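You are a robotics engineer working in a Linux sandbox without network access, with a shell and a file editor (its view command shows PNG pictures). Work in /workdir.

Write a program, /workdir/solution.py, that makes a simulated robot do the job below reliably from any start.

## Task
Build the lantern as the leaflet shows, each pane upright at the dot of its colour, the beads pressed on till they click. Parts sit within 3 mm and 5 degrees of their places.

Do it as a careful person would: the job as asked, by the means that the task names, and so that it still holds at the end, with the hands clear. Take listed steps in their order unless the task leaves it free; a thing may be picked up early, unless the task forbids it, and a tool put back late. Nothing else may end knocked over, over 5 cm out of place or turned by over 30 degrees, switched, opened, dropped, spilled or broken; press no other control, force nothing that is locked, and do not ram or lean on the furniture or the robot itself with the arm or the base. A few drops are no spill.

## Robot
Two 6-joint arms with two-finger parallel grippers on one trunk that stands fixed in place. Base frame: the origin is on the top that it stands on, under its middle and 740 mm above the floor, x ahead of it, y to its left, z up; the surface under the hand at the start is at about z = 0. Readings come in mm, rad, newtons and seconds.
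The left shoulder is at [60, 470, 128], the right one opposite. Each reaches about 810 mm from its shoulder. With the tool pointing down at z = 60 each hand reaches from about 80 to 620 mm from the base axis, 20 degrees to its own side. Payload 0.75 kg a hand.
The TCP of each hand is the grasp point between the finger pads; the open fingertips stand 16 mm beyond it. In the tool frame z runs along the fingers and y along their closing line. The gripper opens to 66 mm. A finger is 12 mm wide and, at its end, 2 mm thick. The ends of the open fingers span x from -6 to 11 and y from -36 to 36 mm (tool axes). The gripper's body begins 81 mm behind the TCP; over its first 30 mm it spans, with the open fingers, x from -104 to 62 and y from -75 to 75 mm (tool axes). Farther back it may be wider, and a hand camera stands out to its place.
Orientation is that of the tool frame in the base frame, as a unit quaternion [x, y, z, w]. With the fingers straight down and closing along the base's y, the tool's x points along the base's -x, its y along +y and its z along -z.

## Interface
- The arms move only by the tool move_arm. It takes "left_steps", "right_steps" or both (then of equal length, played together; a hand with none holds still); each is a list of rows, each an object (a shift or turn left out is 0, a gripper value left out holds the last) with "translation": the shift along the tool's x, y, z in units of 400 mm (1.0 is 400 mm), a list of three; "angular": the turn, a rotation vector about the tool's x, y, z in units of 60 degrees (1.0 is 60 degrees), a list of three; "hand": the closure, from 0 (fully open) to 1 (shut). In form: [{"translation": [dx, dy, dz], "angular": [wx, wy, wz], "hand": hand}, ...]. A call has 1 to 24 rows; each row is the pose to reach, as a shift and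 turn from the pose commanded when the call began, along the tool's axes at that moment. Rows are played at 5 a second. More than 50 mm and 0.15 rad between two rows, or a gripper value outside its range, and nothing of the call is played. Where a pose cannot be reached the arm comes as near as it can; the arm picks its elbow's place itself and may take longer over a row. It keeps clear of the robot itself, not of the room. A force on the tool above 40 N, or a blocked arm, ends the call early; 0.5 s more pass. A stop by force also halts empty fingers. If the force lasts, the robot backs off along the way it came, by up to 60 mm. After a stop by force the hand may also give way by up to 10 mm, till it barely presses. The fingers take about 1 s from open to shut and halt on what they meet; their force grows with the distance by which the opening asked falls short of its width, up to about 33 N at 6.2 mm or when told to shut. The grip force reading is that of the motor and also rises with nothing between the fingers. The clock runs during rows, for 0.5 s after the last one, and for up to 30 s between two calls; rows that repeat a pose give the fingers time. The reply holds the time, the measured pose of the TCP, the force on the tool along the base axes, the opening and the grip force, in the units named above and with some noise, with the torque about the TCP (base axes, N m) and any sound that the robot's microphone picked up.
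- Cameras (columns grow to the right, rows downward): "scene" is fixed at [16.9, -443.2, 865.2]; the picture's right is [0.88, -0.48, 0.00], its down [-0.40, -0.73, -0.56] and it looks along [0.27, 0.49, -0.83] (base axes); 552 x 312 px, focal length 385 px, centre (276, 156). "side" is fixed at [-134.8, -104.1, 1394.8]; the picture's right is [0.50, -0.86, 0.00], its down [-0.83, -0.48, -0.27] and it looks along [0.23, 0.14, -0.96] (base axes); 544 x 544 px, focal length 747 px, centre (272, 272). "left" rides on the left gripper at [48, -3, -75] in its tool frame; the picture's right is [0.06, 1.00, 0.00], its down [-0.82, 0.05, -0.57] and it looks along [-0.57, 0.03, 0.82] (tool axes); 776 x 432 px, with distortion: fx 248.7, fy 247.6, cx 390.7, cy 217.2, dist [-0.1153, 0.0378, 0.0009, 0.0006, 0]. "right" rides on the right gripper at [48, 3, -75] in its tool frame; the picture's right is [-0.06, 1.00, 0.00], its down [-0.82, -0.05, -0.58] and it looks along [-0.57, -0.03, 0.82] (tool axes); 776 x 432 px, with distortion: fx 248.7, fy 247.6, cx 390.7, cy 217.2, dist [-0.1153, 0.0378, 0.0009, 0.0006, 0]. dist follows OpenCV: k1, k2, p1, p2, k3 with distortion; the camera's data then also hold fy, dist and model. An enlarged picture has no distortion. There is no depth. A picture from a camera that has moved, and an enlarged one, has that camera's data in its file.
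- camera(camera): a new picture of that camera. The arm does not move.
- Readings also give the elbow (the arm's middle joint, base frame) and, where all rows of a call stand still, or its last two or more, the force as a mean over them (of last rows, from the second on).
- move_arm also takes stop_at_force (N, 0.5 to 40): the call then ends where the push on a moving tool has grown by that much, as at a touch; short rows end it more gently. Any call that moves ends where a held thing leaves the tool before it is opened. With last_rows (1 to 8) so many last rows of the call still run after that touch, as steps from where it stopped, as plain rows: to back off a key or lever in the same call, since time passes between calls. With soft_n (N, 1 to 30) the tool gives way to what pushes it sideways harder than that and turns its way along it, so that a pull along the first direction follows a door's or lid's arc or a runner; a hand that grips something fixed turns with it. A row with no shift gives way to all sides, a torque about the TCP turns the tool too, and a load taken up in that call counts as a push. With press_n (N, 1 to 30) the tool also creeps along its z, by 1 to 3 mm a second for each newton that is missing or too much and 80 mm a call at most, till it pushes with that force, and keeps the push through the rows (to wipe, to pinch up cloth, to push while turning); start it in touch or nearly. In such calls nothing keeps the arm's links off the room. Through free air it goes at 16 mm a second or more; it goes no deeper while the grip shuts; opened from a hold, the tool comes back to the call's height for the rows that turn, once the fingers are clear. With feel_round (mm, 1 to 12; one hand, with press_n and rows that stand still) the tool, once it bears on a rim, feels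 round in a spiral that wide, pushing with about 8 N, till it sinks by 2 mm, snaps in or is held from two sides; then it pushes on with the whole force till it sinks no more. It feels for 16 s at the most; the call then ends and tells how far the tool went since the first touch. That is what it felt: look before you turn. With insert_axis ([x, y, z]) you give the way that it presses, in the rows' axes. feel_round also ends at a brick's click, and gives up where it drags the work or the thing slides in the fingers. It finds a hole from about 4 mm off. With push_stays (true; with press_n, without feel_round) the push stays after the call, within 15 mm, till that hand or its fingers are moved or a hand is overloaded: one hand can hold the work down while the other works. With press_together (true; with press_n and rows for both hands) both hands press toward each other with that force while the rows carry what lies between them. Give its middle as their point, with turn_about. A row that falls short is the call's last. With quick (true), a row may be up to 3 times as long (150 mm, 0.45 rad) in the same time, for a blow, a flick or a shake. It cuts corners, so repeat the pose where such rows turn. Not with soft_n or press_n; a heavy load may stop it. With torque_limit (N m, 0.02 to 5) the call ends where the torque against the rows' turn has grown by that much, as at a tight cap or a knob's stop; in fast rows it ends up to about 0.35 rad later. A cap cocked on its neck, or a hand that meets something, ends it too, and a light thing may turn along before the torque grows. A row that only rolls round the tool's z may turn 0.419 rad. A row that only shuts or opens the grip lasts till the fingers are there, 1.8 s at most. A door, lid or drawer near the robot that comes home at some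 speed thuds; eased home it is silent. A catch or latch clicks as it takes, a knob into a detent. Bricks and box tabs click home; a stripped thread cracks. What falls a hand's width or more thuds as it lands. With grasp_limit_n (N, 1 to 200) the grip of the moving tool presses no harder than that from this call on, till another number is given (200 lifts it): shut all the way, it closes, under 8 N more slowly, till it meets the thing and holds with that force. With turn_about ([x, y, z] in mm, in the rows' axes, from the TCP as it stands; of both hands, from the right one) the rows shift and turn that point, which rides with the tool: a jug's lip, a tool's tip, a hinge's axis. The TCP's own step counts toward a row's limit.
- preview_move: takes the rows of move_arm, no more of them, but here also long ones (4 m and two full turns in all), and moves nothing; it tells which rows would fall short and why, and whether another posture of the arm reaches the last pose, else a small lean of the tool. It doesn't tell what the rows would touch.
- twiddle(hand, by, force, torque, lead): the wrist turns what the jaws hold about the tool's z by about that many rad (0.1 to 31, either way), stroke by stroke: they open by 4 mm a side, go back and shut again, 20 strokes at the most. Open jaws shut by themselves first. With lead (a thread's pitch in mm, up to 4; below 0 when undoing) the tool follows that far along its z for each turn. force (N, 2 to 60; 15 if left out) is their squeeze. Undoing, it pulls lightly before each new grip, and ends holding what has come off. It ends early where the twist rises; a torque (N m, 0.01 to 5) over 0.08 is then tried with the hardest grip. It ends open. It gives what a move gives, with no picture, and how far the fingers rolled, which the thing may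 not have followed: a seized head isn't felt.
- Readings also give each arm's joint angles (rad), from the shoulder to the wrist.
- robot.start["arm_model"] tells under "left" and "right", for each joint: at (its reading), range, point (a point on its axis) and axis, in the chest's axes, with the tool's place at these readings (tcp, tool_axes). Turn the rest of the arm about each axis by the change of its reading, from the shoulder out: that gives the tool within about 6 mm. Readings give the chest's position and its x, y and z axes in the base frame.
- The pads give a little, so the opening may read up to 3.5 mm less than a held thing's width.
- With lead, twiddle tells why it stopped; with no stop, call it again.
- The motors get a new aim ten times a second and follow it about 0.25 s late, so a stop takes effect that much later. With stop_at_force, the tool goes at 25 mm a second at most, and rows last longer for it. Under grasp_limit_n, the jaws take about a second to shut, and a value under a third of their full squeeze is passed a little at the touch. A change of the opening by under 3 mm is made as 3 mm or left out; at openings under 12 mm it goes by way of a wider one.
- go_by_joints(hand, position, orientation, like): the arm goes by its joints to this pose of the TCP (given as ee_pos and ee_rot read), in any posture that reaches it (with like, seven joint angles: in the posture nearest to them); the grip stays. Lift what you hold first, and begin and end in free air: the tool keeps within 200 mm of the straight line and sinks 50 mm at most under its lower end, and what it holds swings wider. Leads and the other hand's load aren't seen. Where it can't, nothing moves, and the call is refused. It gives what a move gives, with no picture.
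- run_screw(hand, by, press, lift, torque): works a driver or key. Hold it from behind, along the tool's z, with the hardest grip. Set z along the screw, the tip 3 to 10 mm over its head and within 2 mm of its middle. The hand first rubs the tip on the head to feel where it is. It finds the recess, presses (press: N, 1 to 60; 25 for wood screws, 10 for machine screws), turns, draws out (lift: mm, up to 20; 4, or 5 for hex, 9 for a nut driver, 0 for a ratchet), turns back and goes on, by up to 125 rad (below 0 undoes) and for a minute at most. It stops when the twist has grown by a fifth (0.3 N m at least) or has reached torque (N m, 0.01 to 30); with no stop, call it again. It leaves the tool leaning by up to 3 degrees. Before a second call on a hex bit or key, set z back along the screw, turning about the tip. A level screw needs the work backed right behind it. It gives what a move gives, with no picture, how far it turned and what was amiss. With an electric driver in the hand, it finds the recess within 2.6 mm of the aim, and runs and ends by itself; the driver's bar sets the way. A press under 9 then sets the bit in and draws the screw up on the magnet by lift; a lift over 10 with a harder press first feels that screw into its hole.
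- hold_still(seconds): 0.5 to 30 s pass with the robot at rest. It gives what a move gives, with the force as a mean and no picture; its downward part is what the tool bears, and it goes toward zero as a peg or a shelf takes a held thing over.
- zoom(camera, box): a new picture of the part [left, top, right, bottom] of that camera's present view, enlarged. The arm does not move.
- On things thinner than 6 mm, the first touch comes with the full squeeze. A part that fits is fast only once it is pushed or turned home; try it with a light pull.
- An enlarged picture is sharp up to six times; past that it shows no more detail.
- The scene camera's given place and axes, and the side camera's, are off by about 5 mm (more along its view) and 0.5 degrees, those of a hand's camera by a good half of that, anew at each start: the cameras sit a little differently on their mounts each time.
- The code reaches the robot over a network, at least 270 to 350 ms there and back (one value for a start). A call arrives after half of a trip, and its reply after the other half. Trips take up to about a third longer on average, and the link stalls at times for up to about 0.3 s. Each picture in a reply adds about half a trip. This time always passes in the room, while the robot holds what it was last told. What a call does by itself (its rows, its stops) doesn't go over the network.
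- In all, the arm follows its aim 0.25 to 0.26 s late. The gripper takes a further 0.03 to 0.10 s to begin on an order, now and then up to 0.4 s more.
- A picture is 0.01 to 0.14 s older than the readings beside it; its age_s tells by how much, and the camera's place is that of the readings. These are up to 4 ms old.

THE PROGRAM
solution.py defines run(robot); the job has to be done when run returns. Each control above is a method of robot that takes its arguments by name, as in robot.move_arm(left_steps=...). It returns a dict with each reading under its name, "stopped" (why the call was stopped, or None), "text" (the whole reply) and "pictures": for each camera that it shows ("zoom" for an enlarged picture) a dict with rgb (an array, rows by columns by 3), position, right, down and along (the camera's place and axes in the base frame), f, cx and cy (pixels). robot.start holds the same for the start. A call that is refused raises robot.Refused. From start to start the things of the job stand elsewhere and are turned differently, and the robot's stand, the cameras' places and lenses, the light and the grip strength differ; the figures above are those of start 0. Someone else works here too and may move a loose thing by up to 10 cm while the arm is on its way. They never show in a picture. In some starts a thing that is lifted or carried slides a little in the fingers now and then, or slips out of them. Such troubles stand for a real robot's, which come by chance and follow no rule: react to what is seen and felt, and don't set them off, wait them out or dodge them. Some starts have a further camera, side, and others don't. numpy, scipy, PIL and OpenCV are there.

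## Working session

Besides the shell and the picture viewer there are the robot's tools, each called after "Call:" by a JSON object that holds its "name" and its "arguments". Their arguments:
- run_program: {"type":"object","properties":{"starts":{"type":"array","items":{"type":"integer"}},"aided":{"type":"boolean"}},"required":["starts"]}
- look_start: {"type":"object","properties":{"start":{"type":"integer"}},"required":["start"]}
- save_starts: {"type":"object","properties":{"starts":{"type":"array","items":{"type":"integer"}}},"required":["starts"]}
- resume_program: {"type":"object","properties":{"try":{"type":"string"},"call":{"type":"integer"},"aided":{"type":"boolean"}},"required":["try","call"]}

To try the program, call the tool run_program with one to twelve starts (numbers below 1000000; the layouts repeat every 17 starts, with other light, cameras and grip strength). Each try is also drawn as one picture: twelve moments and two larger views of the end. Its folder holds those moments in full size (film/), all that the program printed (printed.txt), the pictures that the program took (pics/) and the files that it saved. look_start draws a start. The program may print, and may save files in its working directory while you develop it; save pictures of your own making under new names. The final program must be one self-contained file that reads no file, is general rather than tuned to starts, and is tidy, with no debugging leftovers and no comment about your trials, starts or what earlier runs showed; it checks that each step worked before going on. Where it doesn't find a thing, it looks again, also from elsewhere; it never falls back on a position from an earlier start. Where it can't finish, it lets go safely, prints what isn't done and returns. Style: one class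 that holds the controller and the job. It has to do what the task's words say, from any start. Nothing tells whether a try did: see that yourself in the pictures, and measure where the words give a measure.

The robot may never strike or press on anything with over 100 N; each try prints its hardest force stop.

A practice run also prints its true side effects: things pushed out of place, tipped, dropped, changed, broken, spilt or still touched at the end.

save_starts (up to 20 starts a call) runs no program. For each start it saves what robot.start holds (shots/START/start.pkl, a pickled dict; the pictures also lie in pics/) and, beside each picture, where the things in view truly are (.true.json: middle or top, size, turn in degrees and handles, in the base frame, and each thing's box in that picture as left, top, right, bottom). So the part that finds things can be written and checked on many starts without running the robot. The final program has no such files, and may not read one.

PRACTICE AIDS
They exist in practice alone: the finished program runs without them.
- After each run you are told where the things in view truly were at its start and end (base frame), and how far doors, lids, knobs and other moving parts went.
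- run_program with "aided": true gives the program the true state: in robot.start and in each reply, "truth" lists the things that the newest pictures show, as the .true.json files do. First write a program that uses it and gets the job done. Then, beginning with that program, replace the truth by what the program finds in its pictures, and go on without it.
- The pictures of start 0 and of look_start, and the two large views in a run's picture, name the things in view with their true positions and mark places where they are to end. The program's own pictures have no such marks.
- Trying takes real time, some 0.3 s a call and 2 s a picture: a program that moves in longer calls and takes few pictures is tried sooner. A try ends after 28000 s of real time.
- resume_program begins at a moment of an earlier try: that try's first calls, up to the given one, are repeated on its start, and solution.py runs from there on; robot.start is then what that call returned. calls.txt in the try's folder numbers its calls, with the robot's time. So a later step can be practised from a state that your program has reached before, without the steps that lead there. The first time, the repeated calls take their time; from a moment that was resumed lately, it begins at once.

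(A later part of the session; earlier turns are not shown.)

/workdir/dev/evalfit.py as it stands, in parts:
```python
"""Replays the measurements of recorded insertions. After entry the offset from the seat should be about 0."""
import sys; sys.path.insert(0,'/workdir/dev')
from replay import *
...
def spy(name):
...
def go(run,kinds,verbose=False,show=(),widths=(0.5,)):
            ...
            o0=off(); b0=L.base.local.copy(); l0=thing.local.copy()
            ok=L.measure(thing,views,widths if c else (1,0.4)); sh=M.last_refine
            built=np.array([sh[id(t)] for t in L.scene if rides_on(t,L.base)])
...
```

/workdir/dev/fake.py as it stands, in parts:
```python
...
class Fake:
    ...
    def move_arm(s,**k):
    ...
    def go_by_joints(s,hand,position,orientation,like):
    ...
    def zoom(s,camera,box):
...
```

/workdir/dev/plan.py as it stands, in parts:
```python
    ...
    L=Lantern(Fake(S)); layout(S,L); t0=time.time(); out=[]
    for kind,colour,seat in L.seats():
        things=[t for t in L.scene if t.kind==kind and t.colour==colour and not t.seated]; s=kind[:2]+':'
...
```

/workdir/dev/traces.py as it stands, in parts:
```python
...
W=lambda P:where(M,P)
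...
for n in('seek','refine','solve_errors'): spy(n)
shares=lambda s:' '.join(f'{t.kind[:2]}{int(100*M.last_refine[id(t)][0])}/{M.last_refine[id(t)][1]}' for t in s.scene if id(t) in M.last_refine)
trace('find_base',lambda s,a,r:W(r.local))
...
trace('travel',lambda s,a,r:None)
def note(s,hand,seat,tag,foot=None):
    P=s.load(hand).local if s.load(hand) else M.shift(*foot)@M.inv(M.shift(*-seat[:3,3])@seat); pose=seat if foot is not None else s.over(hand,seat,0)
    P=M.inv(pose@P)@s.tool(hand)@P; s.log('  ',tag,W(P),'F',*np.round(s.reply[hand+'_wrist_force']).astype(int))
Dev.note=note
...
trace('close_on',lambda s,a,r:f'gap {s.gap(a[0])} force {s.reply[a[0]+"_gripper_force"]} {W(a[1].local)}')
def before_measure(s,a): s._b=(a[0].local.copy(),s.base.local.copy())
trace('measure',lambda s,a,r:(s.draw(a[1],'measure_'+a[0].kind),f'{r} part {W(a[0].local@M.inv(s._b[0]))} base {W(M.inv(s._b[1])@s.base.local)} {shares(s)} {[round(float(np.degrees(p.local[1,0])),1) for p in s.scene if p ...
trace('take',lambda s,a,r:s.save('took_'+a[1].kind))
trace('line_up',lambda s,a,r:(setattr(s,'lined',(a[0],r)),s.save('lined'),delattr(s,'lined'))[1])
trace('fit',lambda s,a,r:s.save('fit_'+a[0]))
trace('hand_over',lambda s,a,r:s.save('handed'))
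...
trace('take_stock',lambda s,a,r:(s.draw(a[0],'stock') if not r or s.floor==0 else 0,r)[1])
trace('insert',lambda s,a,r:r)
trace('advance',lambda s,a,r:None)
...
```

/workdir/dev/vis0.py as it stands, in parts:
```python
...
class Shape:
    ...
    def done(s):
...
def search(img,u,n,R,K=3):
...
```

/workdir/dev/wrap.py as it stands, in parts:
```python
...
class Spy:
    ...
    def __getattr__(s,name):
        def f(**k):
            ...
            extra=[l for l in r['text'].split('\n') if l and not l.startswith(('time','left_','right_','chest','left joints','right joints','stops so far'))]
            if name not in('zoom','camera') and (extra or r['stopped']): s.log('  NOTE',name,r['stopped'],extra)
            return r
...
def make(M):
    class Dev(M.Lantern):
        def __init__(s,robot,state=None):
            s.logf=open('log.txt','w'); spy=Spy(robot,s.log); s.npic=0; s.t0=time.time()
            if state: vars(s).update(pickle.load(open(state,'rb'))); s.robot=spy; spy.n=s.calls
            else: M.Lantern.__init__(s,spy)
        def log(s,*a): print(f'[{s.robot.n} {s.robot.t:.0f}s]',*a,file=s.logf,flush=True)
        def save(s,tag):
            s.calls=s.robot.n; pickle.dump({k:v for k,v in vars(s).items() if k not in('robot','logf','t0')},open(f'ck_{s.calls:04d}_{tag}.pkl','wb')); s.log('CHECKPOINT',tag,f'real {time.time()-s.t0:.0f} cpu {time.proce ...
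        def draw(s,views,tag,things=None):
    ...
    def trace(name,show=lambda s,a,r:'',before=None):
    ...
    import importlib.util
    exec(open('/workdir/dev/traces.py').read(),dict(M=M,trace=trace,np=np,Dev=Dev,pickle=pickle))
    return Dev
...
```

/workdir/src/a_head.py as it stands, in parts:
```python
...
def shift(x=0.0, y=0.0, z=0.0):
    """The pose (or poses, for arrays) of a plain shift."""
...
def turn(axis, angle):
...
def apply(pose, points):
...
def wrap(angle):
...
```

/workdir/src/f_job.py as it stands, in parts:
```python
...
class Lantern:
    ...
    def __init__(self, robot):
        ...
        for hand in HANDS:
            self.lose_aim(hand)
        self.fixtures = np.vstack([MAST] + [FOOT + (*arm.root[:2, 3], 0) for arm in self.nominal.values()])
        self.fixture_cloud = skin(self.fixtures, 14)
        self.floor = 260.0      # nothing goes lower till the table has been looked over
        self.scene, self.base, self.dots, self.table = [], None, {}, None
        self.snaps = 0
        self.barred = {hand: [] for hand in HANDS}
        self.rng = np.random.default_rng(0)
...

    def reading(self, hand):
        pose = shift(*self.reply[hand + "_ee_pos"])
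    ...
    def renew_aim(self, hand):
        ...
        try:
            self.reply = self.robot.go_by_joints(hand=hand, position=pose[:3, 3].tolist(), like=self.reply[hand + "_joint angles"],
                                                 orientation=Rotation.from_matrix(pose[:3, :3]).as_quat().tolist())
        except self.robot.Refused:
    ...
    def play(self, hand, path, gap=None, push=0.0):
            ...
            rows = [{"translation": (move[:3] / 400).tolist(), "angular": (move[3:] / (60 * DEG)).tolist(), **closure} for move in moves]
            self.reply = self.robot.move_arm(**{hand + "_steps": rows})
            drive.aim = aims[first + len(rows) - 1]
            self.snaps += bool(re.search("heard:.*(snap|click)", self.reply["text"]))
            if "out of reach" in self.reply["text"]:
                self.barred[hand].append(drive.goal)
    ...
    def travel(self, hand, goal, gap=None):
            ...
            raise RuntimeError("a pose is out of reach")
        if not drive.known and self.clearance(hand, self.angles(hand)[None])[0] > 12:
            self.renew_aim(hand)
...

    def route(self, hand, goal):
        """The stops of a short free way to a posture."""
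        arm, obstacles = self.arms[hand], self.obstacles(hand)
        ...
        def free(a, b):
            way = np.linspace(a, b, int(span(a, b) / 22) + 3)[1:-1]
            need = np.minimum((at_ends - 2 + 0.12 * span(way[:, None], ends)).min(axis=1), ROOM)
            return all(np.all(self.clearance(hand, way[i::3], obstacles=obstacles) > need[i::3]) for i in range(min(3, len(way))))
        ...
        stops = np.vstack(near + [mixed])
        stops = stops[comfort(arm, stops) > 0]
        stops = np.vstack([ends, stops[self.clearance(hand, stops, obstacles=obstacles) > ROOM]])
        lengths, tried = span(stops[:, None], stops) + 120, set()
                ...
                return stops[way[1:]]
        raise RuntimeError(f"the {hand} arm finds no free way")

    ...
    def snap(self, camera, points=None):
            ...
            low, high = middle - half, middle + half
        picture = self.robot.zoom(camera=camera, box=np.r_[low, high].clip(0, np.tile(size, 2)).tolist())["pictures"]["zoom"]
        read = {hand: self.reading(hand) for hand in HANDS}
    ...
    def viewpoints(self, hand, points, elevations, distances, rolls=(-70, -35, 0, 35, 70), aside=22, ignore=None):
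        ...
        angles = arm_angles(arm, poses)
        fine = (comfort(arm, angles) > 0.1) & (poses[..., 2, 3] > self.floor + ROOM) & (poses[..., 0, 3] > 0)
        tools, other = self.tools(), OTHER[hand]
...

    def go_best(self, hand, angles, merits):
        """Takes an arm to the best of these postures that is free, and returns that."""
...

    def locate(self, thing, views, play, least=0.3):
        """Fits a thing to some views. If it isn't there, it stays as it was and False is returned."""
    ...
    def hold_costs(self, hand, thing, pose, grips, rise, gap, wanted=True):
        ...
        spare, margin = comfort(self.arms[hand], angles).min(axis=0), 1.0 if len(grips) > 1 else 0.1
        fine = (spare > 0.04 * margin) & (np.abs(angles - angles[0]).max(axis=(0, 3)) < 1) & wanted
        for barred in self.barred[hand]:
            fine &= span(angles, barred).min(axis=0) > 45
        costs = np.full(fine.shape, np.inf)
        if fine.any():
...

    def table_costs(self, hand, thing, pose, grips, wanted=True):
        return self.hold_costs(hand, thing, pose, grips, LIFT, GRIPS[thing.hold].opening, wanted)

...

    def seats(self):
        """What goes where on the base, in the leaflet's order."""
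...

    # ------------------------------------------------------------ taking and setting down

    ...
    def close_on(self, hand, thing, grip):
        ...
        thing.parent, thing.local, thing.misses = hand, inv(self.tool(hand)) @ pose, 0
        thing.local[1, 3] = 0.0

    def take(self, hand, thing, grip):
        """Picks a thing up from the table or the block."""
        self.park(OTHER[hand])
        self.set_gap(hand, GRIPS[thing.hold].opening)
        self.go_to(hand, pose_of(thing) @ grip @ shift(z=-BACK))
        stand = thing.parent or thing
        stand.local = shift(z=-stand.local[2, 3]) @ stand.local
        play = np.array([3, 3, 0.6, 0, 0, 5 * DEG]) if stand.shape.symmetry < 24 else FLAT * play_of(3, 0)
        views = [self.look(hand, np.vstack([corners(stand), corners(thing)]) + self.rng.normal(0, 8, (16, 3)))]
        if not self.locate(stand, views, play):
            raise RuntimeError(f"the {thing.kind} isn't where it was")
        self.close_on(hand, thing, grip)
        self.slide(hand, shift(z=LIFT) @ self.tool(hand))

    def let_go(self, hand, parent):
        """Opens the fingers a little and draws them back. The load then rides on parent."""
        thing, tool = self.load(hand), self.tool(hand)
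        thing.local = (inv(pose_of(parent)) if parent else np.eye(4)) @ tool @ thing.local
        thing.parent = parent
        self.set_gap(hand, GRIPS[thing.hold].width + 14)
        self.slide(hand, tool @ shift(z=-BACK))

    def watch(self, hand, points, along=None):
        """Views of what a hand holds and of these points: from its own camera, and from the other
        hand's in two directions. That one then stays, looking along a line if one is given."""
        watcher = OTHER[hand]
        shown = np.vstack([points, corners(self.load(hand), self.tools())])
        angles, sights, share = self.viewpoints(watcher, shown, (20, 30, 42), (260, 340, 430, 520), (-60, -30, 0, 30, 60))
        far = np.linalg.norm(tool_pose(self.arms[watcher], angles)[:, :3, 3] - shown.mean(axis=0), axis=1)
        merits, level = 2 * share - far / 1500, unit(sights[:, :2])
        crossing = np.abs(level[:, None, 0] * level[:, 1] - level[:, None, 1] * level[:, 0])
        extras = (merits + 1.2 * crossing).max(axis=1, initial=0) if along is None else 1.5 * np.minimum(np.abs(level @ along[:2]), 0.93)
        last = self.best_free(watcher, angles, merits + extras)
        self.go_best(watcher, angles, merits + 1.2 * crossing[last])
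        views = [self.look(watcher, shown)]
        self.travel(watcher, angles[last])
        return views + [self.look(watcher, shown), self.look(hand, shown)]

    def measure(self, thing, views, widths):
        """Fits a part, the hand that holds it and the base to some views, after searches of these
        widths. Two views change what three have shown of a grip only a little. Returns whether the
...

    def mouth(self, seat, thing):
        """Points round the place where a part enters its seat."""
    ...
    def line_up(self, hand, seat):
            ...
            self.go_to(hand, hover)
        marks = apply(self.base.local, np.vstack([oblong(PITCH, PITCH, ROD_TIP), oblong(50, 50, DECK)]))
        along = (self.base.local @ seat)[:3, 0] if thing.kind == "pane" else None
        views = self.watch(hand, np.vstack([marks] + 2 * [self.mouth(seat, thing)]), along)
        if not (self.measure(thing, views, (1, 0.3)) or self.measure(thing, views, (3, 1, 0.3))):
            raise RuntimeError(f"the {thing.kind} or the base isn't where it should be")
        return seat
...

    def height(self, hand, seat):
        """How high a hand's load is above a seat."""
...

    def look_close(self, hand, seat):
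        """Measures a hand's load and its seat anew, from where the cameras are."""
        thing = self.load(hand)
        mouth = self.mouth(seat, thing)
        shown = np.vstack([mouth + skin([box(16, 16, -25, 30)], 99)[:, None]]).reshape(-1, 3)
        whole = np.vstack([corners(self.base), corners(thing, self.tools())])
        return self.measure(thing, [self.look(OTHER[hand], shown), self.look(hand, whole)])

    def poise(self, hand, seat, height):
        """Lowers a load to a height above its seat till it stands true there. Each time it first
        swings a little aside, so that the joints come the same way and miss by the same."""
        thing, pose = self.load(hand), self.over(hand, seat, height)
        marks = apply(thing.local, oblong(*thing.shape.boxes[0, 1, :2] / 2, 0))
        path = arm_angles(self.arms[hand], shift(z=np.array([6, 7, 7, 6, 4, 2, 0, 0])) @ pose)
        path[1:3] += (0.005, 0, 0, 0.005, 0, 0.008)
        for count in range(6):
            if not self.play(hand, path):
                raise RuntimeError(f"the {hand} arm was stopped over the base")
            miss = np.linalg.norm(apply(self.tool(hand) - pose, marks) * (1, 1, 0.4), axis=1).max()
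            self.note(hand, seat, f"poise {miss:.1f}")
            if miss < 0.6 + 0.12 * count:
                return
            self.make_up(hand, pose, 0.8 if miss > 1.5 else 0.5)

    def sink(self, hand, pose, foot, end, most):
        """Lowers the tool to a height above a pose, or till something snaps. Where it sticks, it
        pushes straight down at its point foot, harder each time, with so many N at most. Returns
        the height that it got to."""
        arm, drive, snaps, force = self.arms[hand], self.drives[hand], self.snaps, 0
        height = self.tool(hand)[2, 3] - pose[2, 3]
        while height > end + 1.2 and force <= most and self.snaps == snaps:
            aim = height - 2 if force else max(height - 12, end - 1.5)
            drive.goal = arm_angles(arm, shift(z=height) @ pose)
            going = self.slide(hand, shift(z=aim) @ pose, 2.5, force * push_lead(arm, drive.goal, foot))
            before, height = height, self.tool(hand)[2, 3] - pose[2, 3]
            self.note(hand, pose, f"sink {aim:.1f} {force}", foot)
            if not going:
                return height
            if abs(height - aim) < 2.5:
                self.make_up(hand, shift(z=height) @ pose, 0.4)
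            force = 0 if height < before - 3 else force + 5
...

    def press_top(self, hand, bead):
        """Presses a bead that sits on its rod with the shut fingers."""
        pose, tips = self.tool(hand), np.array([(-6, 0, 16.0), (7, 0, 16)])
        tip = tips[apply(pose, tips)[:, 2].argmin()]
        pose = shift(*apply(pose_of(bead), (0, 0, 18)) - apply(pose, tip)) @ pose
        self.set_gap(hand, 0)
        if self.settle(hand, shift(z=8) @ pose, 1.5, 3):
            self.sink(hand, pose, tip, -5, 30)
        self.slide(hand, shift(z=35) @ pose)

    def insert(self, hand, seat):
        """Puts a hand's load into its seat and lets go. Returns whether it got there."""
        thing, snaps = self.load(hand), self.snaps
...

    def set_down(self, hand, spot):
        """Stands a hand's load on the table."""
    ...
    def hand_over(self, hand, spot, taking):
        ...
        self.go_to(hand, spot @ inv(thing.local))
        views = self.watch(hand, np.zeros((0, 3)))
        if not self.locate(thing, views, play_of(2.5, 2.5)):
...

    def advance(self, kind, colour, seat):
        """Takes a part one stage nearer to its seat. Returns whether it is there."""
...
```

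```bash
cd /workdir && python3 - <<'EOF'
p='src/f_job.py'; s=open(p).read()
def rep(a,b,n=1):
    global s
    assert s.count(a)==n,(a,s.count(a)); s=s.replace(a,b)
def span(a,b,new):
    global s
    i=s.index(a); j=s.index(b,i) if b else len(s); s=s[:i]+new+s[j:]
rep('''    def reading(self, hand):''','''    def call(self, control, **arguments):
        """Uses one of the robot's controls, and counts the snaps that are heard."""
        reply = getattr(self.robot, control)(**arguments)
        self.snaps += bool(re.search("heard:.*(snap|click)", reply["text"]))
        return reply

    def reading(self, hand):''')
rep('''            self.reply = self.robot.go_by_joints(hand=hand, position=pose[:3, 3].tolist(), like=self.reply[hand + "_joint angles"],
                                                 orientation=Rotation.from_matrix(pose[:3, :3]).as_quat().tolist())''',
'''            self.reply = self.call("go_by_joints", hand=hand, position=pose[:3, 3].tolist(), like=self.reply[hand + "_joint angles"],
                                   orientation=Rotation.from_matrix(pose[:3, :3]).as_quat().tolist())''')
rep('''self.robot.move_arm(**{hand + "_steps": rows})''','''self.call("move_arm", **{hand + "_steps": rows})''')
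rep('''            self.snaps += bool(re.search("heard:.*(snap|click)", self.reply["text"]))\n''','')
rep('''self.robot.zoom(camera=camera, box''','''self.call("zoom", camera=camera, box''')
rep('''        if not drive.known and self.clearance''','''        self.correct(hand, self.arms[hand].usual - self.arms[hand].offsets)
        if not drive.known and self.clearance''')
rep('''                self.lose_aim(hand)
                raise RuntimeError(f"the {hand} arm didn't get where it was sent")''','''                self.lose_aim(hand)
                self.barred[hand].append(stop)
                raise RuntimeError(f"the {hand} arm didn't get where it was sent")''')
rep('''    def route(self, hand, goal):
        """The stops of a short free way to a posture."""''','''    def route(self, hand, goal, room=ROOM):
        """The stops of a short way to a posture that leaves this much room, or else a little less."""''')
rep("(at_ends - 2 + 0.12 * span(way[:, None], ends)).min(axis=1), ROOM)","(at_ends - 2 + room / 200 * span(way[:, None], ends)).min(axis=1), room)")
rep('''        stops = stops[comfort(arm, stops) > 0]
        stops = np.vstack([ends, stops[self.clearance(hand, stops, obstacles=obstacles) > ROOM]])''','''        stops = stops[self.allowed(hand, stops, 0)]
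        stops = np.vstack([ends, stops[self.clearance(hand, stops, obstacles=obstacles) > room]])''')
rep('''        raise RuntimeError(f"the {hand} arm finds no free way")''','''        if room > 10:
            return self.route(hand, goal, 0.6 * room)
        raise RuntimeError(f"the {hand} arm finds no free way")''')
rep('''    def route(self''','''    def allowed(self, hand, angles, spare):
        """Which postures have this much comfort and lie away from those that the arm has failed at."""
        fine = comfort(self.arms[hand], angles) > spare
        for barred in self.barred[hand]:
            fine &= span(angles, barred) > 45
        return fine

    def route(self''')
rep("fine = (comfort(arm, angles) > 0.1) & (poses","fine = self.allowed(hand, angles, 0.1) & (poses")
rep('''        fine = (spare > 0.04 * margin) & (np.abs(angles - angles[0]).max(axis=(0, 3)) < 1) & wanted
        for barred in self.barred[hand]:
            fine &= span(angles, barred).min(axis=0) > 45
''','''        fine = self.allowed(hand, angles, 0.04 * margin).all(axis=0) & (np.abs(angles - angles[0]).max(axis=(0, 3)) < 1) & wanted
''')
span("    def go_best(self","    def locate(self",'''    def go_best(self, hand, angles, merits, tries=3):
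        """Takes an arm to the best of these postures that it can get to, and returns that."""
        best = angles[self.best_free(hand, angles, merits)]
        try:
            self.travel(hand, best, None if self.load(hand) else OPEN)
        except RuntimeError:
            if tries == 1 or self.reply["stopped"]:
                raise
            return self.go_best(hand, angles, merits - 9 * (span(angles, best) < 120), tries - 1)
        return best

''')
rep('''        return self.hold_costs(hand, thing, pose, grips, LIFT, GRIPS[thing.hold].opening, wanted)''',
    '''        return self.hold_costs(hand, thing, pose, grips, self.rise(thing), GRIPS[thing.hold].opening, wanted)''')
rep('''    def table_costs(self''','''    def rise(self, thing):
        """How far a thing must go straight up to come free."""
        return HOVER - thing.local[2, 3] if thing.parent is self.base else LIFT

    def table_costs(self''')
span("    def seats(self","    # ------------------------------------------------------------ taking and",'''    def steps(self):
        """What goes where on the base, in the leaflet's order."""
        rods = np.array(CORNERS) * PITCH
        steps = [("light", None, shift(z=DECK))] + [("post", None, shift(*rod, DECK)) for rod in rods]
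        steps += [("pane", colour, turn(Z, self.dots[colour] * QUARTER) @ shift(PITCH, 0, DECK) @ turn(Z, QUARTER)) for colour in PANE_COLOURS]
        steps += [("roof", None, shift(z=POST_TOP))] + [("bead", None, shift(*rod, ROOF_TOP)) for rod in rods]
        return [SimpleNamespace(kind=kind, colour=colour, seat=seat, thing=None, hand=None) for kind, colour, seat in steps]

''')
rep('''        thing.local[1, 3] = 0.0
''','''        thing.local[1, 3] = 0.0
        thing.gripped = thing.local
''')
span("    def take(self","    def mouth(self",'''    def take(self, hand, thing, grip):
        """Picks a thing up from the table, the block or the base."""
        self.park(OTHER[hand])
        self.set_gap(hand, GRIPS[thing.hold].opening)
        self.go_to(hand, pose_of(thing) @ grip @ shift(z=-BACK))
        stand, rise = thing.parent or thing, self.rise(thing)
        views = [self.look(hand, np.vstack([corners(stand), corners(thing)]) + self.rng.normal(0, 8, (16, 3)))]
        if stand is self.base:
            found = self.measure(thing, views, (1, 0.4))
        else:
            stand.local = shift(z=-stand.local[2, 3]) @ stand.local
            found = self.locate(stand, views, np.array([3, 3, 0.6, 0, 0, 5 * DEG * (stand.shape.symmetry < 24)]))
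            found |= stand is not thing and self.locate(thing, views, PANE_PLAY * (1, 0.3, 0, 0, 1, 0))
        if not found:
            raise RuntimeError(f"the {thing.kind} isn't where it was")
        self.close_on(hand, thing, grip)
        self.slide(hand, shift(z=rise) @ self.tool(hand))

    def let_go(self, hand, parent):
        """Opens the fingers a little and draws them back. The load then rides on parent."""
        thing, tool = self.load(hand), self.tool(hand)
        thing.local = (inv(pose_of(parent)) if parent else np.eye(4)) @ tool @ thing.local
        thing.parent = parent
        self.set_gap(hand, GRIPS[thing.hold].width + 14)
        self.slide(hand, tool @ shift(z=-BACK))

    def watch(self, hand, thing, points, along=None):
        """Views of a thing and of these points: from a hand's own camera, and from the other hand's
        in two directions. That one then stays, looking along a line if one is given."""
        watcher, outer = OTHER[hand], corners(thing, self.tools())
        shown = np.vstack([points, outer] + [outer + part * (outer.mean(axis=0) - outer) for part in (0.35, 0.65)])
        angles, sights, share = self.viewpoints(watcher, shown, (20, 30, 42), (260, 340, 430, 520), (-60, -30, 0, 30, 60))
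        far = np.linalg.norm(tool_pose(self.arms[watcher], angles)[:, :3, 3] - shown.mean(axis=0), axis=1)
        merits, level = 3 * share - far / 1500, unit(sights[:, :2])
        crossing = 1.2 * np.abs(level[:, None, 0] * level[:, 1] - level[:, None, 1] * level[:, 0])
        extras = 0.7 * (merits + crossing).max(axis=1, initial=0) if along is None else 1.5 * np.minimum(np.abs(level @ along[:2]), 0.93)
        self.go_best(watcher, angles, merits + crossing[self.best_free(watcher, angles, merits + extras)])
        views = [self.look(watcher, shown)]
        self.go_best(watcher, angles, merits + extras)
        return views + [self.look(watcher, shown), self.look(hand, shown)]

    def measure(self, thing, views, widths, doubt=1.0):
        """Fits a part, the hand that holds it and the base to some views, after searches of these
        widths. With less than full doubt, the part is held closer to what is known of its grip.
        Returns whether the part and the base were found."""
        hand, scene, before = thing.parent, self.scene, [t.local for t in self.scene]
        own = [view for view in views if view.camera == hand]
        base, part, wrists = loose(self.base, FLAT * play_of(2, 1.5)), loose(thing, play_of(2, 1.5)), []
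        eyes = [loose(view, VIEW_PLAY) for view in views if view.camera != hand]
        if own:
            arm = self.arms[hand]
            angles = arm_angles(arm, own[0].tools[hand])
            usual, now = tool_pose(arm, np.array([angles + arm.usual - arm.offsets, angles])) @ shift(z=-WRIST)
            wrists = [loose(hand, play_of(1, 0.5), inv(usual) @ now)]
            turns = np.array([1.5, 3, 1.5]) * DEG * (0.3 if thing.kind == "bead" else 1)
            part = loose(thing, np.r_[2.5, 1, 2.5, turns] * doubt, thing.local @ inv(thing.gripped))
        for width in widths:
            seek(views, base, scene, width)
            for eye in eyes:
                seek([eye.subject], eye, scene, width, [self.base])
            for wrist in wrists:
                seek(own, part, scene, width / doubt)
                seek(views, wrist, scene, width, [self.base, thing])
            seek(views, part, scene, width / doubt)
        posts = [loose(t, np.eye(6)[5] * 2 * DEG, shift(*-t.local[:3, 3]) @ t.local)
                 for t in scene if t.seated and t.kind == "post" and t is not thing]
        shares = refine(views, [part, base] + eyes + wrists + posts, scene, firm=0.25)
        built = np.array([shares[id(t)] for t in scene if rides_on(t, self.base)])
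        if shares[id(thing)][0] < LEAST[thing.kind] or built[:, 0] @ built[:, 1] <= 0.4 * built[:, 1].sum():
            for other, local in zip(scene, before):
                other.local = local
            return False
        if own:
            self.correct(hand, arm_angles(arm, own[0].tools[hand]) - angles)
            thing.gripped = thing.local if doubt == 1 else thing.gripped
        return True

''')
rep('''        views = self.watch(hand, np.vstack([marks] + 2 * [self.mouth(seat, thing)]), along)
        if not (self.measure(thing, views, (1, 0.3)) or self.measure(thing, views, (3, 1, 0.3))):
''','''        views = self.watch(hand, thing, np.vstack([marks] + 2 * [self.mouth(seat, thing)]), along)
        if not (self.measure(thing, views, (1, 0.4)) or self.measure(thing, views, (3, 1, 0.4))):
            thing.misses += 1
''')
rep('''        marks = apply(self.base.local, np.vstack([oblong(PITCH, PITCH, ROD_TIP), oblong(50, 50, DECK)]))
''','')
rep("np.vstack([marks] + 2 * [self.mouth(seat, thing)])","np.vstack([self.marks()] + 2 * [self.mouth(seat, thing)])")
rep('''    def mouth(self''','''    def marks(self):
        """Points that show where the base is."""
        return apply(self.base.local, np.vstack([oblong(PITCH, PITCH, ROD_TIP), oblong(50, 50, DECK)]))

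    def mouth(self''')
span("    def height(self","    def set_down(self",'''    def look_close(self, hand, seat):
        """Measures a hand's load and its seat anew, from where the cameras are. Returns whether it could."""
        thing = self.load(hand)
        shown = np.vstack(self.mouth(seat, thing) + skin([box(16, 16, -25, 30)], 99)[:, None])
        views = [self.look(OTHER[hand], shown), self.look(hand, np.vstack([corners(self.base), corners(thing, self.tools())]))]
        return self.measure(thing, views, (0.5,), 0.25) or self.measure(thing, views, (1.5, 0.5))

    def poise(self, hand, seat, height):
        """Lowers a load to a height above its seat till it stands true there. Each time it first
        swings a little aside, so that the joints come the same way and miss by the same. Returns
        whether nothing stopped it."""
        thing, pose = self.load(hand), self.over(hand, seat, height)
        marks = apply(thing.local, oblong(*thing.shape.boxes[0, 1, :2] / 2, 0))
        path = arm_angles(self.arms[hand], shift(z=np.array([6, 7, 7, 6, 4, 2, 0, 0])) @ pose)
        path[1:3] += (0.005, 0, 0, 0.005, 0, 0.008)
        for count in range(6):
            if not self.play(hand, path):
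                return False
            miss = np.linalg.norm(apply(self.tool(hand) - pose, marks) * (1, 1, 0.4), axis=1).max()
            self.note(hand, seat, f"poise {miss:.1f}")
            if miss < 0.6 + 0.12 * count:
                break
            self.make_up(hand, pose, 0.8 if miss > 2.5 else 0.35)
        return True

    def sink(self, hand, pose, foot, end, most, stride):
        """Lowers the tool by strides to a height above a pose, or till something snaps. Where it
        sticks, it pushes straight down at its point foot, harder each time, with so many N at most.
        Returns the height that it got to."""
        arm, drive, snaps, force = self.arms[hand], self.drives[hand], self.snaps, 0
        height = self.tool(hand)[2, 3] - pose[2, 3]
        while height > end + 1.2 and force <= most and self.snaps == snaps:
            aim = height - 1.5 if force else max(height - stride, end - 1.5)
            drive.goal = arm_angles(arm, shift(z=height) @ pose)
            going = self.slide(hand, shift(z=aim) @ pose, min(stride / 3, 2.5), force * push_lead(arm, drive.goal, foot))
            before, height = height, self.tool(hand)[2, 3] - pose[2, 3]
            self.note(hand, pose, f"sink {aim:.1f} {force}", foot)
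            if not going:
                return height
            if abs(height - aim) < 2.5:
                self.make_up(hand, shift(z=height) @ pose, 0.3)
            force = 0 if height < before - min(stride / 2 + force / 10, 3) else force + 5
        self.play(hand, [arm_angles(arm, shift(z=height) @ pose)] * 2)
        return height

    def lower(self, hand, seat, end, most, stride=4):
        return self.sink(hand, self.over(hand, seat, 0), self.load(hand).local[:3, 3], end, most, stride)

    def enter(self, hand, seat):
        """Gets a load started into its seat, by light touches in and round its middle. Returns
        whether it is."""
        thing, snaps, phase = self.load(hand), self.snaps, self.rng.uniform(0, 2 * np.pi)
        entry = ENTRY[thing.kind]
        inside = entry - min(3.5, 0.45 * entry)
        self.slide(hand, self.over(hand, seat, entry + 10), 4)
        for count in range(5):
            aim = seat @ shift(*apply(turn(Z, phase + count * QUARTER), (1.3 * (count > 0), 0, 0)))
            if not (self.look_close(hand, seat) and self.poise(hand, aim, entry + 2.5)):
                return False
            if self.lower(hand, aim, max(entry - 6, 0), 10 if thing.kind == "bead" else 5) < inside or self.snaps > snaps:
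                if self.snaps > snaps or not self.look_close(hand, seat):
                    return self.snaps > snaps
                x, y, z = apply(self.tool(hand) - self.over(hand, seat, 0), thing.local[:3, 3])
                if z < inside + 0.5 and np.hypot(x, y) < 4:
                    return True
            self.slide(hand, self.over(hand, aim, entry + 8), 3)
        return False

    def insert(self, hand, step):
        """Puts a hand's load into its seat and lets go, or else lifts it out again."""
        thing, seat = self.load(hand), self.line_up(hand, step.seat)
        step.snaps = self.snaps
        there = self.enter(hand, seat)
        if there and thing.kind != "bead":
            height = self.lower(hand, seat, 1.0, 15, 12)
            there = height < LOOSE[thing.kind] and self.lower(hand, seat, min(height, 2) - 2, 0) < LOOSE[thing.kind]
        elif there and self.snaps == step.snaps:
            self.lower(hand, seat, -5.5, 30)
        if there:
            step.thing, step.hand, step.seat, thing.seated = thing, hand, seat, True
            self.let_go(hand, self.base)
        else:
            thing.misses += 1
            self.slide(hand, self.over(hand, seat, HOVER - seat[2, 3]), 4)

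    def press_top(self, hand, bead):
        """Presses a bead that sits on its rod with the shut fingers."""
        tips = np.array([(x, bead.gripped[1, 3], 16) for x in (-4, 5)])
        pose = pose_of(bead)[:3, 3] + (0, 0, 18)
        tip = tips[apply(bead.tool, tips)[:, 2].argmin()]
        pose = shift(*pose - apply(bead.tool, tip)) @ bead.tool
        self.set_gap(hand, 0)
        self.go_to(hand, shift(z=35) @ pose)
        if self.settle(hand, shift(z=6) @ pose, 1.5, 4):
            self.sink(hand, pose, tip, -12, 35, 4)
        self.slide(hand, shift(z=35) @ pose)

    def inspect(self, step):
        """Finds a part that has been let go at its seat, from new places if need be."""
        thing = step.thing
        for attempt in range(3):
            if attempt == 2:
                self.look_again()
            thing.local, points = step.seat, self.marks()
            shown = np.vstack([points, corners(thing)])
            views = self.watch(step.hand, thing, points) if attempt else [self.look(hand, shown) for hand in HANDS]
            if self.measure(thing, views, (1 + attempt, 0.4)):
                return
        self.scene, step.thing = [t for t in self.scene if t is not thing], None
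        raise RuntimeError(f"the {thing.kind} isn't seen at its place")

    def check(self, step):
        """Whether a part that has been let go sits right. A bead that hasn't snapped is pressed."""
        thing = step.thing
        for presses in range(4):
            self.inspect(step)
            middle = thing.shape.boxes[0].mean(axis=0)
            off, lean = apply(thing.local - step.seat, middle), np.linalg.norm(thing.local[:2, 2])
            snapped = thing.kind == "bead" and self.snaps > step.snaps
            self.note(None, None, f"check {off} {lean / DEG:.1f} {snapped}")
            if not snapped and (np.hypot(*off[:2]) > 3 or off[2] > 3 + 3 * (thing.kind == "bead") or lean > 6 * DEG):
                step.thing, thing.seated = None, False
                return False
            if thing.kind != "bead" or snapped or (presses > 1 and off[2] < 1):
                thing.local = shift(*step.seat[:3, 3]) if thing.kind == "post" else step.seat
                return True
            self.press_top(step.hand, thing)
        raise RuntimeError("a bead doesn't snap on")

''')
rep('''            step.thing, step.hand, step.seat, thing.seated = thing, hand, seat, True
''','''            step.thing, step.hand, step.seat, thing.seated = thing, hand, seat, True
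''')
span("    def press_top(self","    def inspect(self",'''    def press_top(self, hand, bead):
        """Presses a bead that sits on its rod with the shut fingers, which lean as when they held it."""
        pose, tips = pose_of(bead) @ inv(bead.gripped), np.array([(x, bead.gripped[1, 3], 16) for x in (-4, 5)])
        tip = tips[apply(pose, tips)[:, 2].argmin()]
        pose = shift(*apply(pose_of(bead), (0, 0, 18)) - apply(pose, tip)) @ pose
        self.set_gap(hand, 0)
        self.go_to(hand, shift(z=35) @ pose)
        if self.settle(hand, shift(z=6) @ pose, 1.5, 4):
            self.sink(hand, pose, tip, -12, 35, 4)
        self.slide(hand, shift(z=35) @ pose)

''')
rep("views = self.watch(hand, np.zeros((0, 3)))","views = self.watch(hand, thing, np.zeros((0, 3)))")
span("    def advance(self",None,'''    def fetch(self, step):
        """Picks up a part for a step. Returns the hand that holds it."""
        alike = [t for t in self.scene if t.kind == step.kind and t.colour == step.colour]
        spare = sorted((t for t in alike if not t.seated), key=lambda t: -t.likeness)
        spare = [t for t in spare if t.parent is self.base] or spare[:STOCK.get(step.kind, 1) - sum(t.seated for t in alike)]
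        if not spare:
            raise RuntimeError(f"a {step.kind} is missing")
        thing, hand, grip = self.choose(spare, step.seat)
        self.take(hand, thing, grip)
        return hand

    def advance(self, step):
        """Takes a part one stage nearer to its seat."""
        hand = next((hand for hand in HANDS if self.load(hand)), None) or self.fetch(step)
        thing = self.load(hand)
        if not self.holds(hand, thing):
            raise RuntimeError(f"the {thing.kind} has left the fingers")
        way = self.way_on(hand, thing, inv(thing.local)[None], np.zeros(1), step.seat)
        if not np.isfinite(way.cost):
            raise RuntimeError(f"the {thing.kind} can't be brought to its place as it is held")
        if way.spot is None:
            self.insert(hand, step)
        elif way.taking is None:
            self.set_down(hand, way.spot)
        else:
            self.hand_over(hand, way.spot, way.taking)

    def recover(self):
        """After trouble: forgets what has left the fingers, and looks where everything is."""
        for hand in HANDS:
            if self.load(hand):
                self.set_gap(hand, 0)
                if not self.holds(hand, self.load(hand)):
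                    self.scene = [t for t in self.scene if t.parent != hand]
        self.look_again()

    def do(self, step):
        """Gets one part into its seat and makes sure of it."""
        troubles, lost = 0, False
        for _ in range(16):
            try:
                if lost:
                    self.recover()
                lost = False
                if step.thing is None:
                    self.advance(step)
                if step.thing is not None and self.check(step):
                    return
            except self.troubles as trouble:
                troubles, lost = troubles + 1, True
                if troubles > 6:
                    raise
                print(f"Looking again, as {trouble}.")
        raise RuntimeError(f"the {step.kind} doesn't go into its place")

    def clear(self, hand):
        """Sets down what a hand still holds, and takes the hand away."""
        thing = self.load(hand)
        if thing and self.holds(hand, thing):
            for spot in self.free_spots(thing):
                if np.isfinite(self.table_costs(hand, thing, spot, inv(thing.local)[None]).min()):
                    self.set_down(hand, spot)
                    break
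            else:
                print(f"The {hand} hand finds no room to set the {thing.kind} down.")
        self.park(hand)

    def build(self):
        """Does the whole job, or as much of it as can be done."""
        left = None
        try:
            self.survey()
            left = self.steps()
            while left:
                self.do(left[0])
                left.pop(0)
            print("The lantern is built.")
        except self.troubles as trouble:
            parts = ", ".join(" ".join(filter(None, (step.colour, step.kind))) for step in left) if left else "all parts"
            print(f"Stopped, as {trouble}. Not fitted: {parts}.")
        for hand in sorted(HANDS, key=lambda hand: self.load(hand) is None):
            try:
                self.clear(hand)
            except self.troubles as trouble:
                print(f"The {hand} hand stays where it is, as {trouble}.")


def run(robot):
    Lantern(robot).build()
''')
rep('''        self.snaps = 0
''','''        self.snaps, self.troubles = 0, (RuntimeError, robot.Refused)
''')
open(p,'w').write(s)

p='dev/traces.py'; s=open(p).read()
rep("if id(t) in M.last_refine)","if M.last_refine[id(t)][1])")
rep("def note(s,hand,seat,tag,foot=None):\n","def note(s,hand,seat,tag,foot=None):\n    if hand is None: return s.log('  ',tag)\n")
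rep("trace('fit',lambda s,a,r:s.save('fit_'+a[0]))","trace('do',lambda s,a,r:s.save('fit_'+a[0].kind))\ntrace('check',lambda s,a,r:r)\ntrace('press_top',lambda s,a,r:'')\ntrace('enter',lambda s,a,r:r)\ntrace('clear',lambda s,a,r:None)")
rep("trace('insert',lambda s,a,r:r)","trace('insert',lambda s,a,r:a[1].thing is not None)")
rep("def before_measure(s,a): s._b=(a[0].local.copy(),s.base.local.copy())","def before_measure(s,a): s._b=(a[0].local.copy(),s.base.local.copy(),s.tools())\nwr=lambda s,t:(s.tool(t.parent)-s._b[2][t.parent])[:3,3].round(1) if t.parent in M.HANDS else ''")
rep("{W(M.inv(s._b[1])@s.base.local)} {shares(s)}","{W(M.inv(s._b[1])@s.base.local)} wr {wr(s,a[0])} S{int(100*M.last_refine[id(a[0])][0])} {shares(s)}")
open(p,'w').write(s)
p='dev/wrap.py'; s=open(p).read()
rep("if k not in('robot','logf','t0')","if k not in('robot','logf','t0','troubles')")
rep("s.robot=spy; spy.n=s.calls","s.robot=spy; spy.n=s.calls; s.troubles=(RuntimeError,robot.Refused)")
rep("if name not in('zoom','camera') and (extra or r['stopped'])","if (name not in('zoom','camera') or 'heard' in r['text']) and (extra or r['stopped'])")
open(p,'w').write(s)
p='dev/plan.py'; s=open(p).read()
rep("for kind,colour,seat in L.seats():","for kind,colour,seat in [(q.kind,q.colour,q.seat) for q in L.steps()]:")
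open(p,'w').write(s)
p='dev/evalfit.py'; s=open(p).read()
rep("ok=L.measure(thing,views,widths if c else (1,0.4))","ok=L.measure(thing,views,widths if c else (1,0.4),.25 if c else 1)")
open(p,'w').write(s)
EOF
python3 -m pyflakes src/f_job.py 2>&1 | grep -v "import \*\|may be undefined" | head; python3 dev/plan.py 0 4 2>&1 | tail -5; python3 dev/evalfit.py 026_start1 light,roof
```

```text
python3.13: No module named pyflakes
0 li:L0(2) po:L10(1) po:L20(1) po:L10(1) po:L10(1) pa:R20(3) pa:R50(4) pa:R60~L30(3) pa:L40(4) ro:L20(1) be:L10(1) be:L20(1) be:L10(2) be:L10(1) 11s
4 li:L0(4) po:L10(1) po:L10(1) po:L10(1) po:L20(1) pa:R60~L30(2) pa:R60~L30(3) pa:R60~L30(2) pa:R60~L30(2) ro:L10(1) be:L10(2) be:L30(2) be:L30(1) be:R20_L10(2) 18s
start1 81 light UP  False [  0.6  -1.2 120.5] -> (0.6 -1.2 120.5|-0.3 -0.5 -0.1) 0.38 0.76 base 0.0 part [ 0.   0.  22.7]
start1 85 light     True [-1.6  0.2 13.9] -> (-1.6 -0.4 14.6|0.2 -0.6 0.4) 0.45 0.89 base 0.6 part [-0.2  0.1 22.4]
start1 92 light IN  False [-1.6 -0.1  1.9] -> (-1.6 -0.1 1.9|0.5 -0.4 -0.0) 0.40 0.85 base 0.0 part [-0.2  0.1 22.4]
start1 475 roof UP  True [-2.5  1.5 29.8] -> (-3.3 0.3 29.4|0.3 -0.1 -0.5) 0.90 0.74 base 0.1 part [-6.5  1.1 27.8]
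start1 478 roof     True [-3.1 -0.5 23.6] -> (-2.9 -0.7 24.1|0.3 0.1 -0.5) 0.90 0.83 base 0.2 part [-6.5  1.2 27.7]
start1 487 roof IN  True [-0.3  0.4  4.4] -> (-0.2 0.3 3.9|-0.0 -0.1 -0.2) 0.89 0.80 base 0.1 part [-6.5  1.2 27.8]
```

```bash
cd /workdir && python3 dev/evalfit.py 026_start1 light "[81,85]" >/dev/null; dev/lg 026_start1 'measure|close_on' | head -5; python3 mont.py m1.png 2 776 /tmp/s_81_0.jpg /tmp/s_81_1.jpg /tmp/s_81_2.jpg /tmp/s_85_1.jpg
```

```text
71 close_on gap 34.6 force 29.9 (0 0 22.7|-155.7 -90.1 -0.1)
81 measure True part (1.0 0.8 -1.5|0 -0.7 0.1) base (0.6 0.2 0|0 0 0) ba77/642 li57/309 []
85 measure True part (0 0 -0.1|0 0 0) base (0.1 0.1 0|0 0 0) ba86/448 li65/172 []
92 measure True part (0 0 0|0 0 0) base (0.1 0 0|0 0 0) ba84/339 li65/101 []
107 close_on gap 23.1 force 30.0 (-25.7 0 78.5|0.2 160.0 -0.2)
```

View /workdir/m1.png

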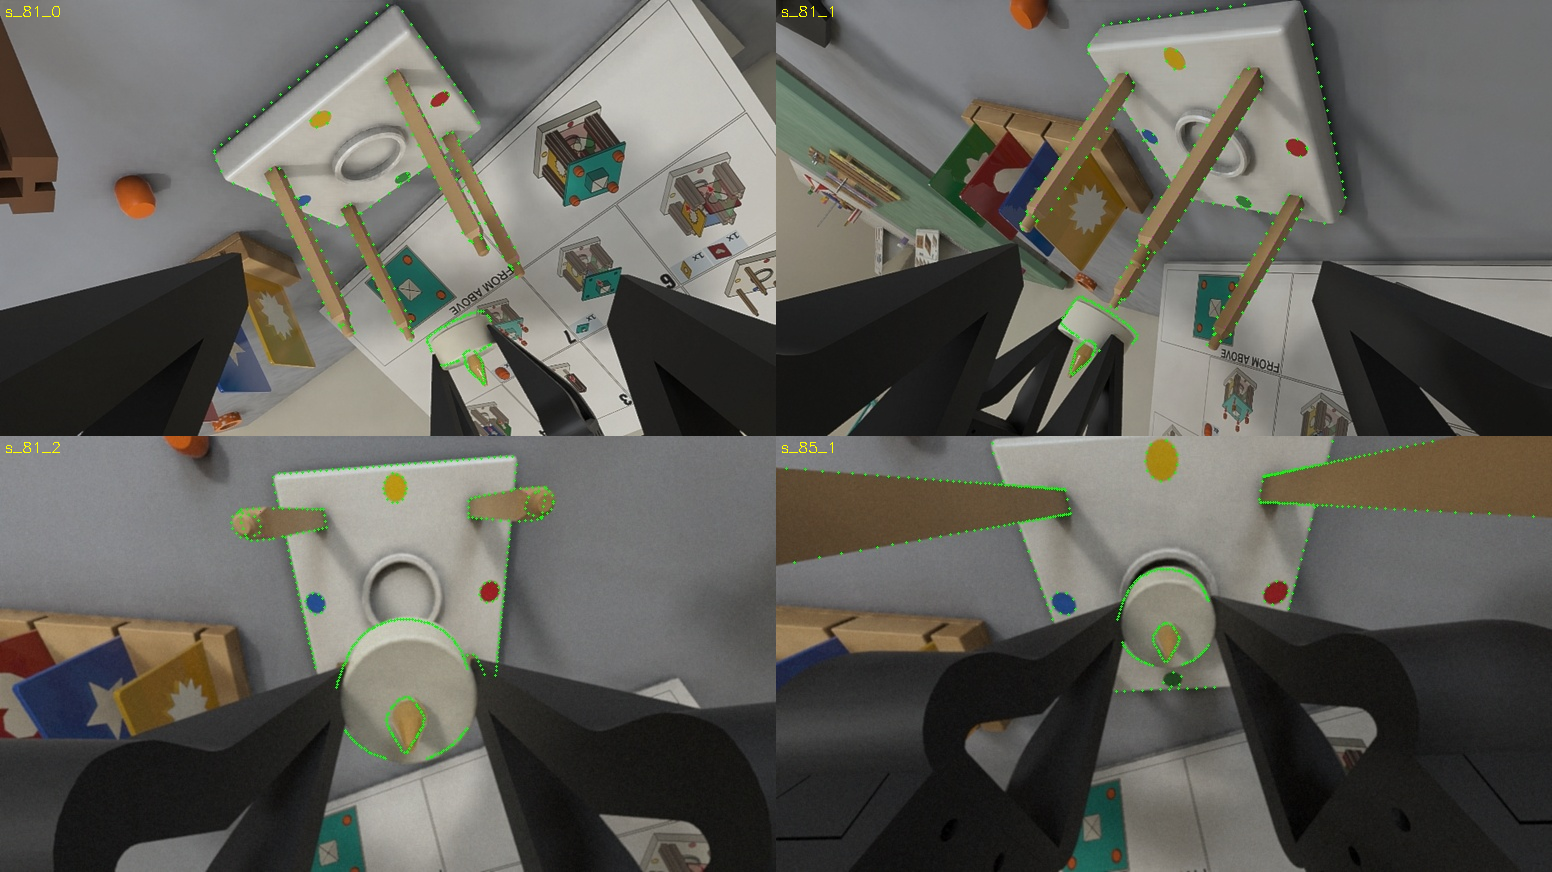

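```bash
cd /workdir && cat > /tmp/t4.py <<'EOF'
import sys; sys.path.insert(0,'/workdir/dev')
from evalfit import *
LEAST['light']=0
tiles=[]
orig=Lantern.measure
def m(s,thing,views,widths,doubt=1):
    r=orig(s,thing,views,widths,doubt)
    if len(views)==3:
        row=[]
        for v in views:
            x,y=project(v,apply(pose_of(thing,v.tools),(0,0,15))).astype(int); R=int(30*v.focal/np.linalg.norm(pose_of(thing,v.tools)[:3,3]-v.pose[:3,3])); k=260/(2*R)
            g=np.clip((v.rgb/v.balance)**.7*150,0,255).astype(np.uint8)[...,::-1].copy()
            im=cv2.warpAffine(g,np.array([[k,0,-(x-R)*k+.5*k-.5],[0,k,-(y-R)*k+.5*k-.5]]),(260,260),flags=cv2.INTER_CUBIC)
            l=outline(v,thing,s.scene,100)
            for p,o in zip(l.pixels,l.outer): cv2.circle(im,tuple(((p-(x-R,y-R))*k).astype(int).tolist()),1,(255,0,0) if o else (255,0,255),-1)
            cv2.putText(im,f'{R*2/60:.1f}px/mm {M.last_refine[id(thing)][0]:.2f}',(3,14),0,.5,(0,0,255),1)
            row.append(im)
        tiles.append(np.hstack(row))
    return r
Lantern.measure=m
for r in (1,2,5,7,13,16): go('026_start%d'%r,['light'])
cv2.imwrite('m1.png',np.hstack([np.vstack(tiles[:3]),np.vstack(tiles[3:6])]))
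EOF
python3 /tmp/t4.py
```

```text
(no output)
```

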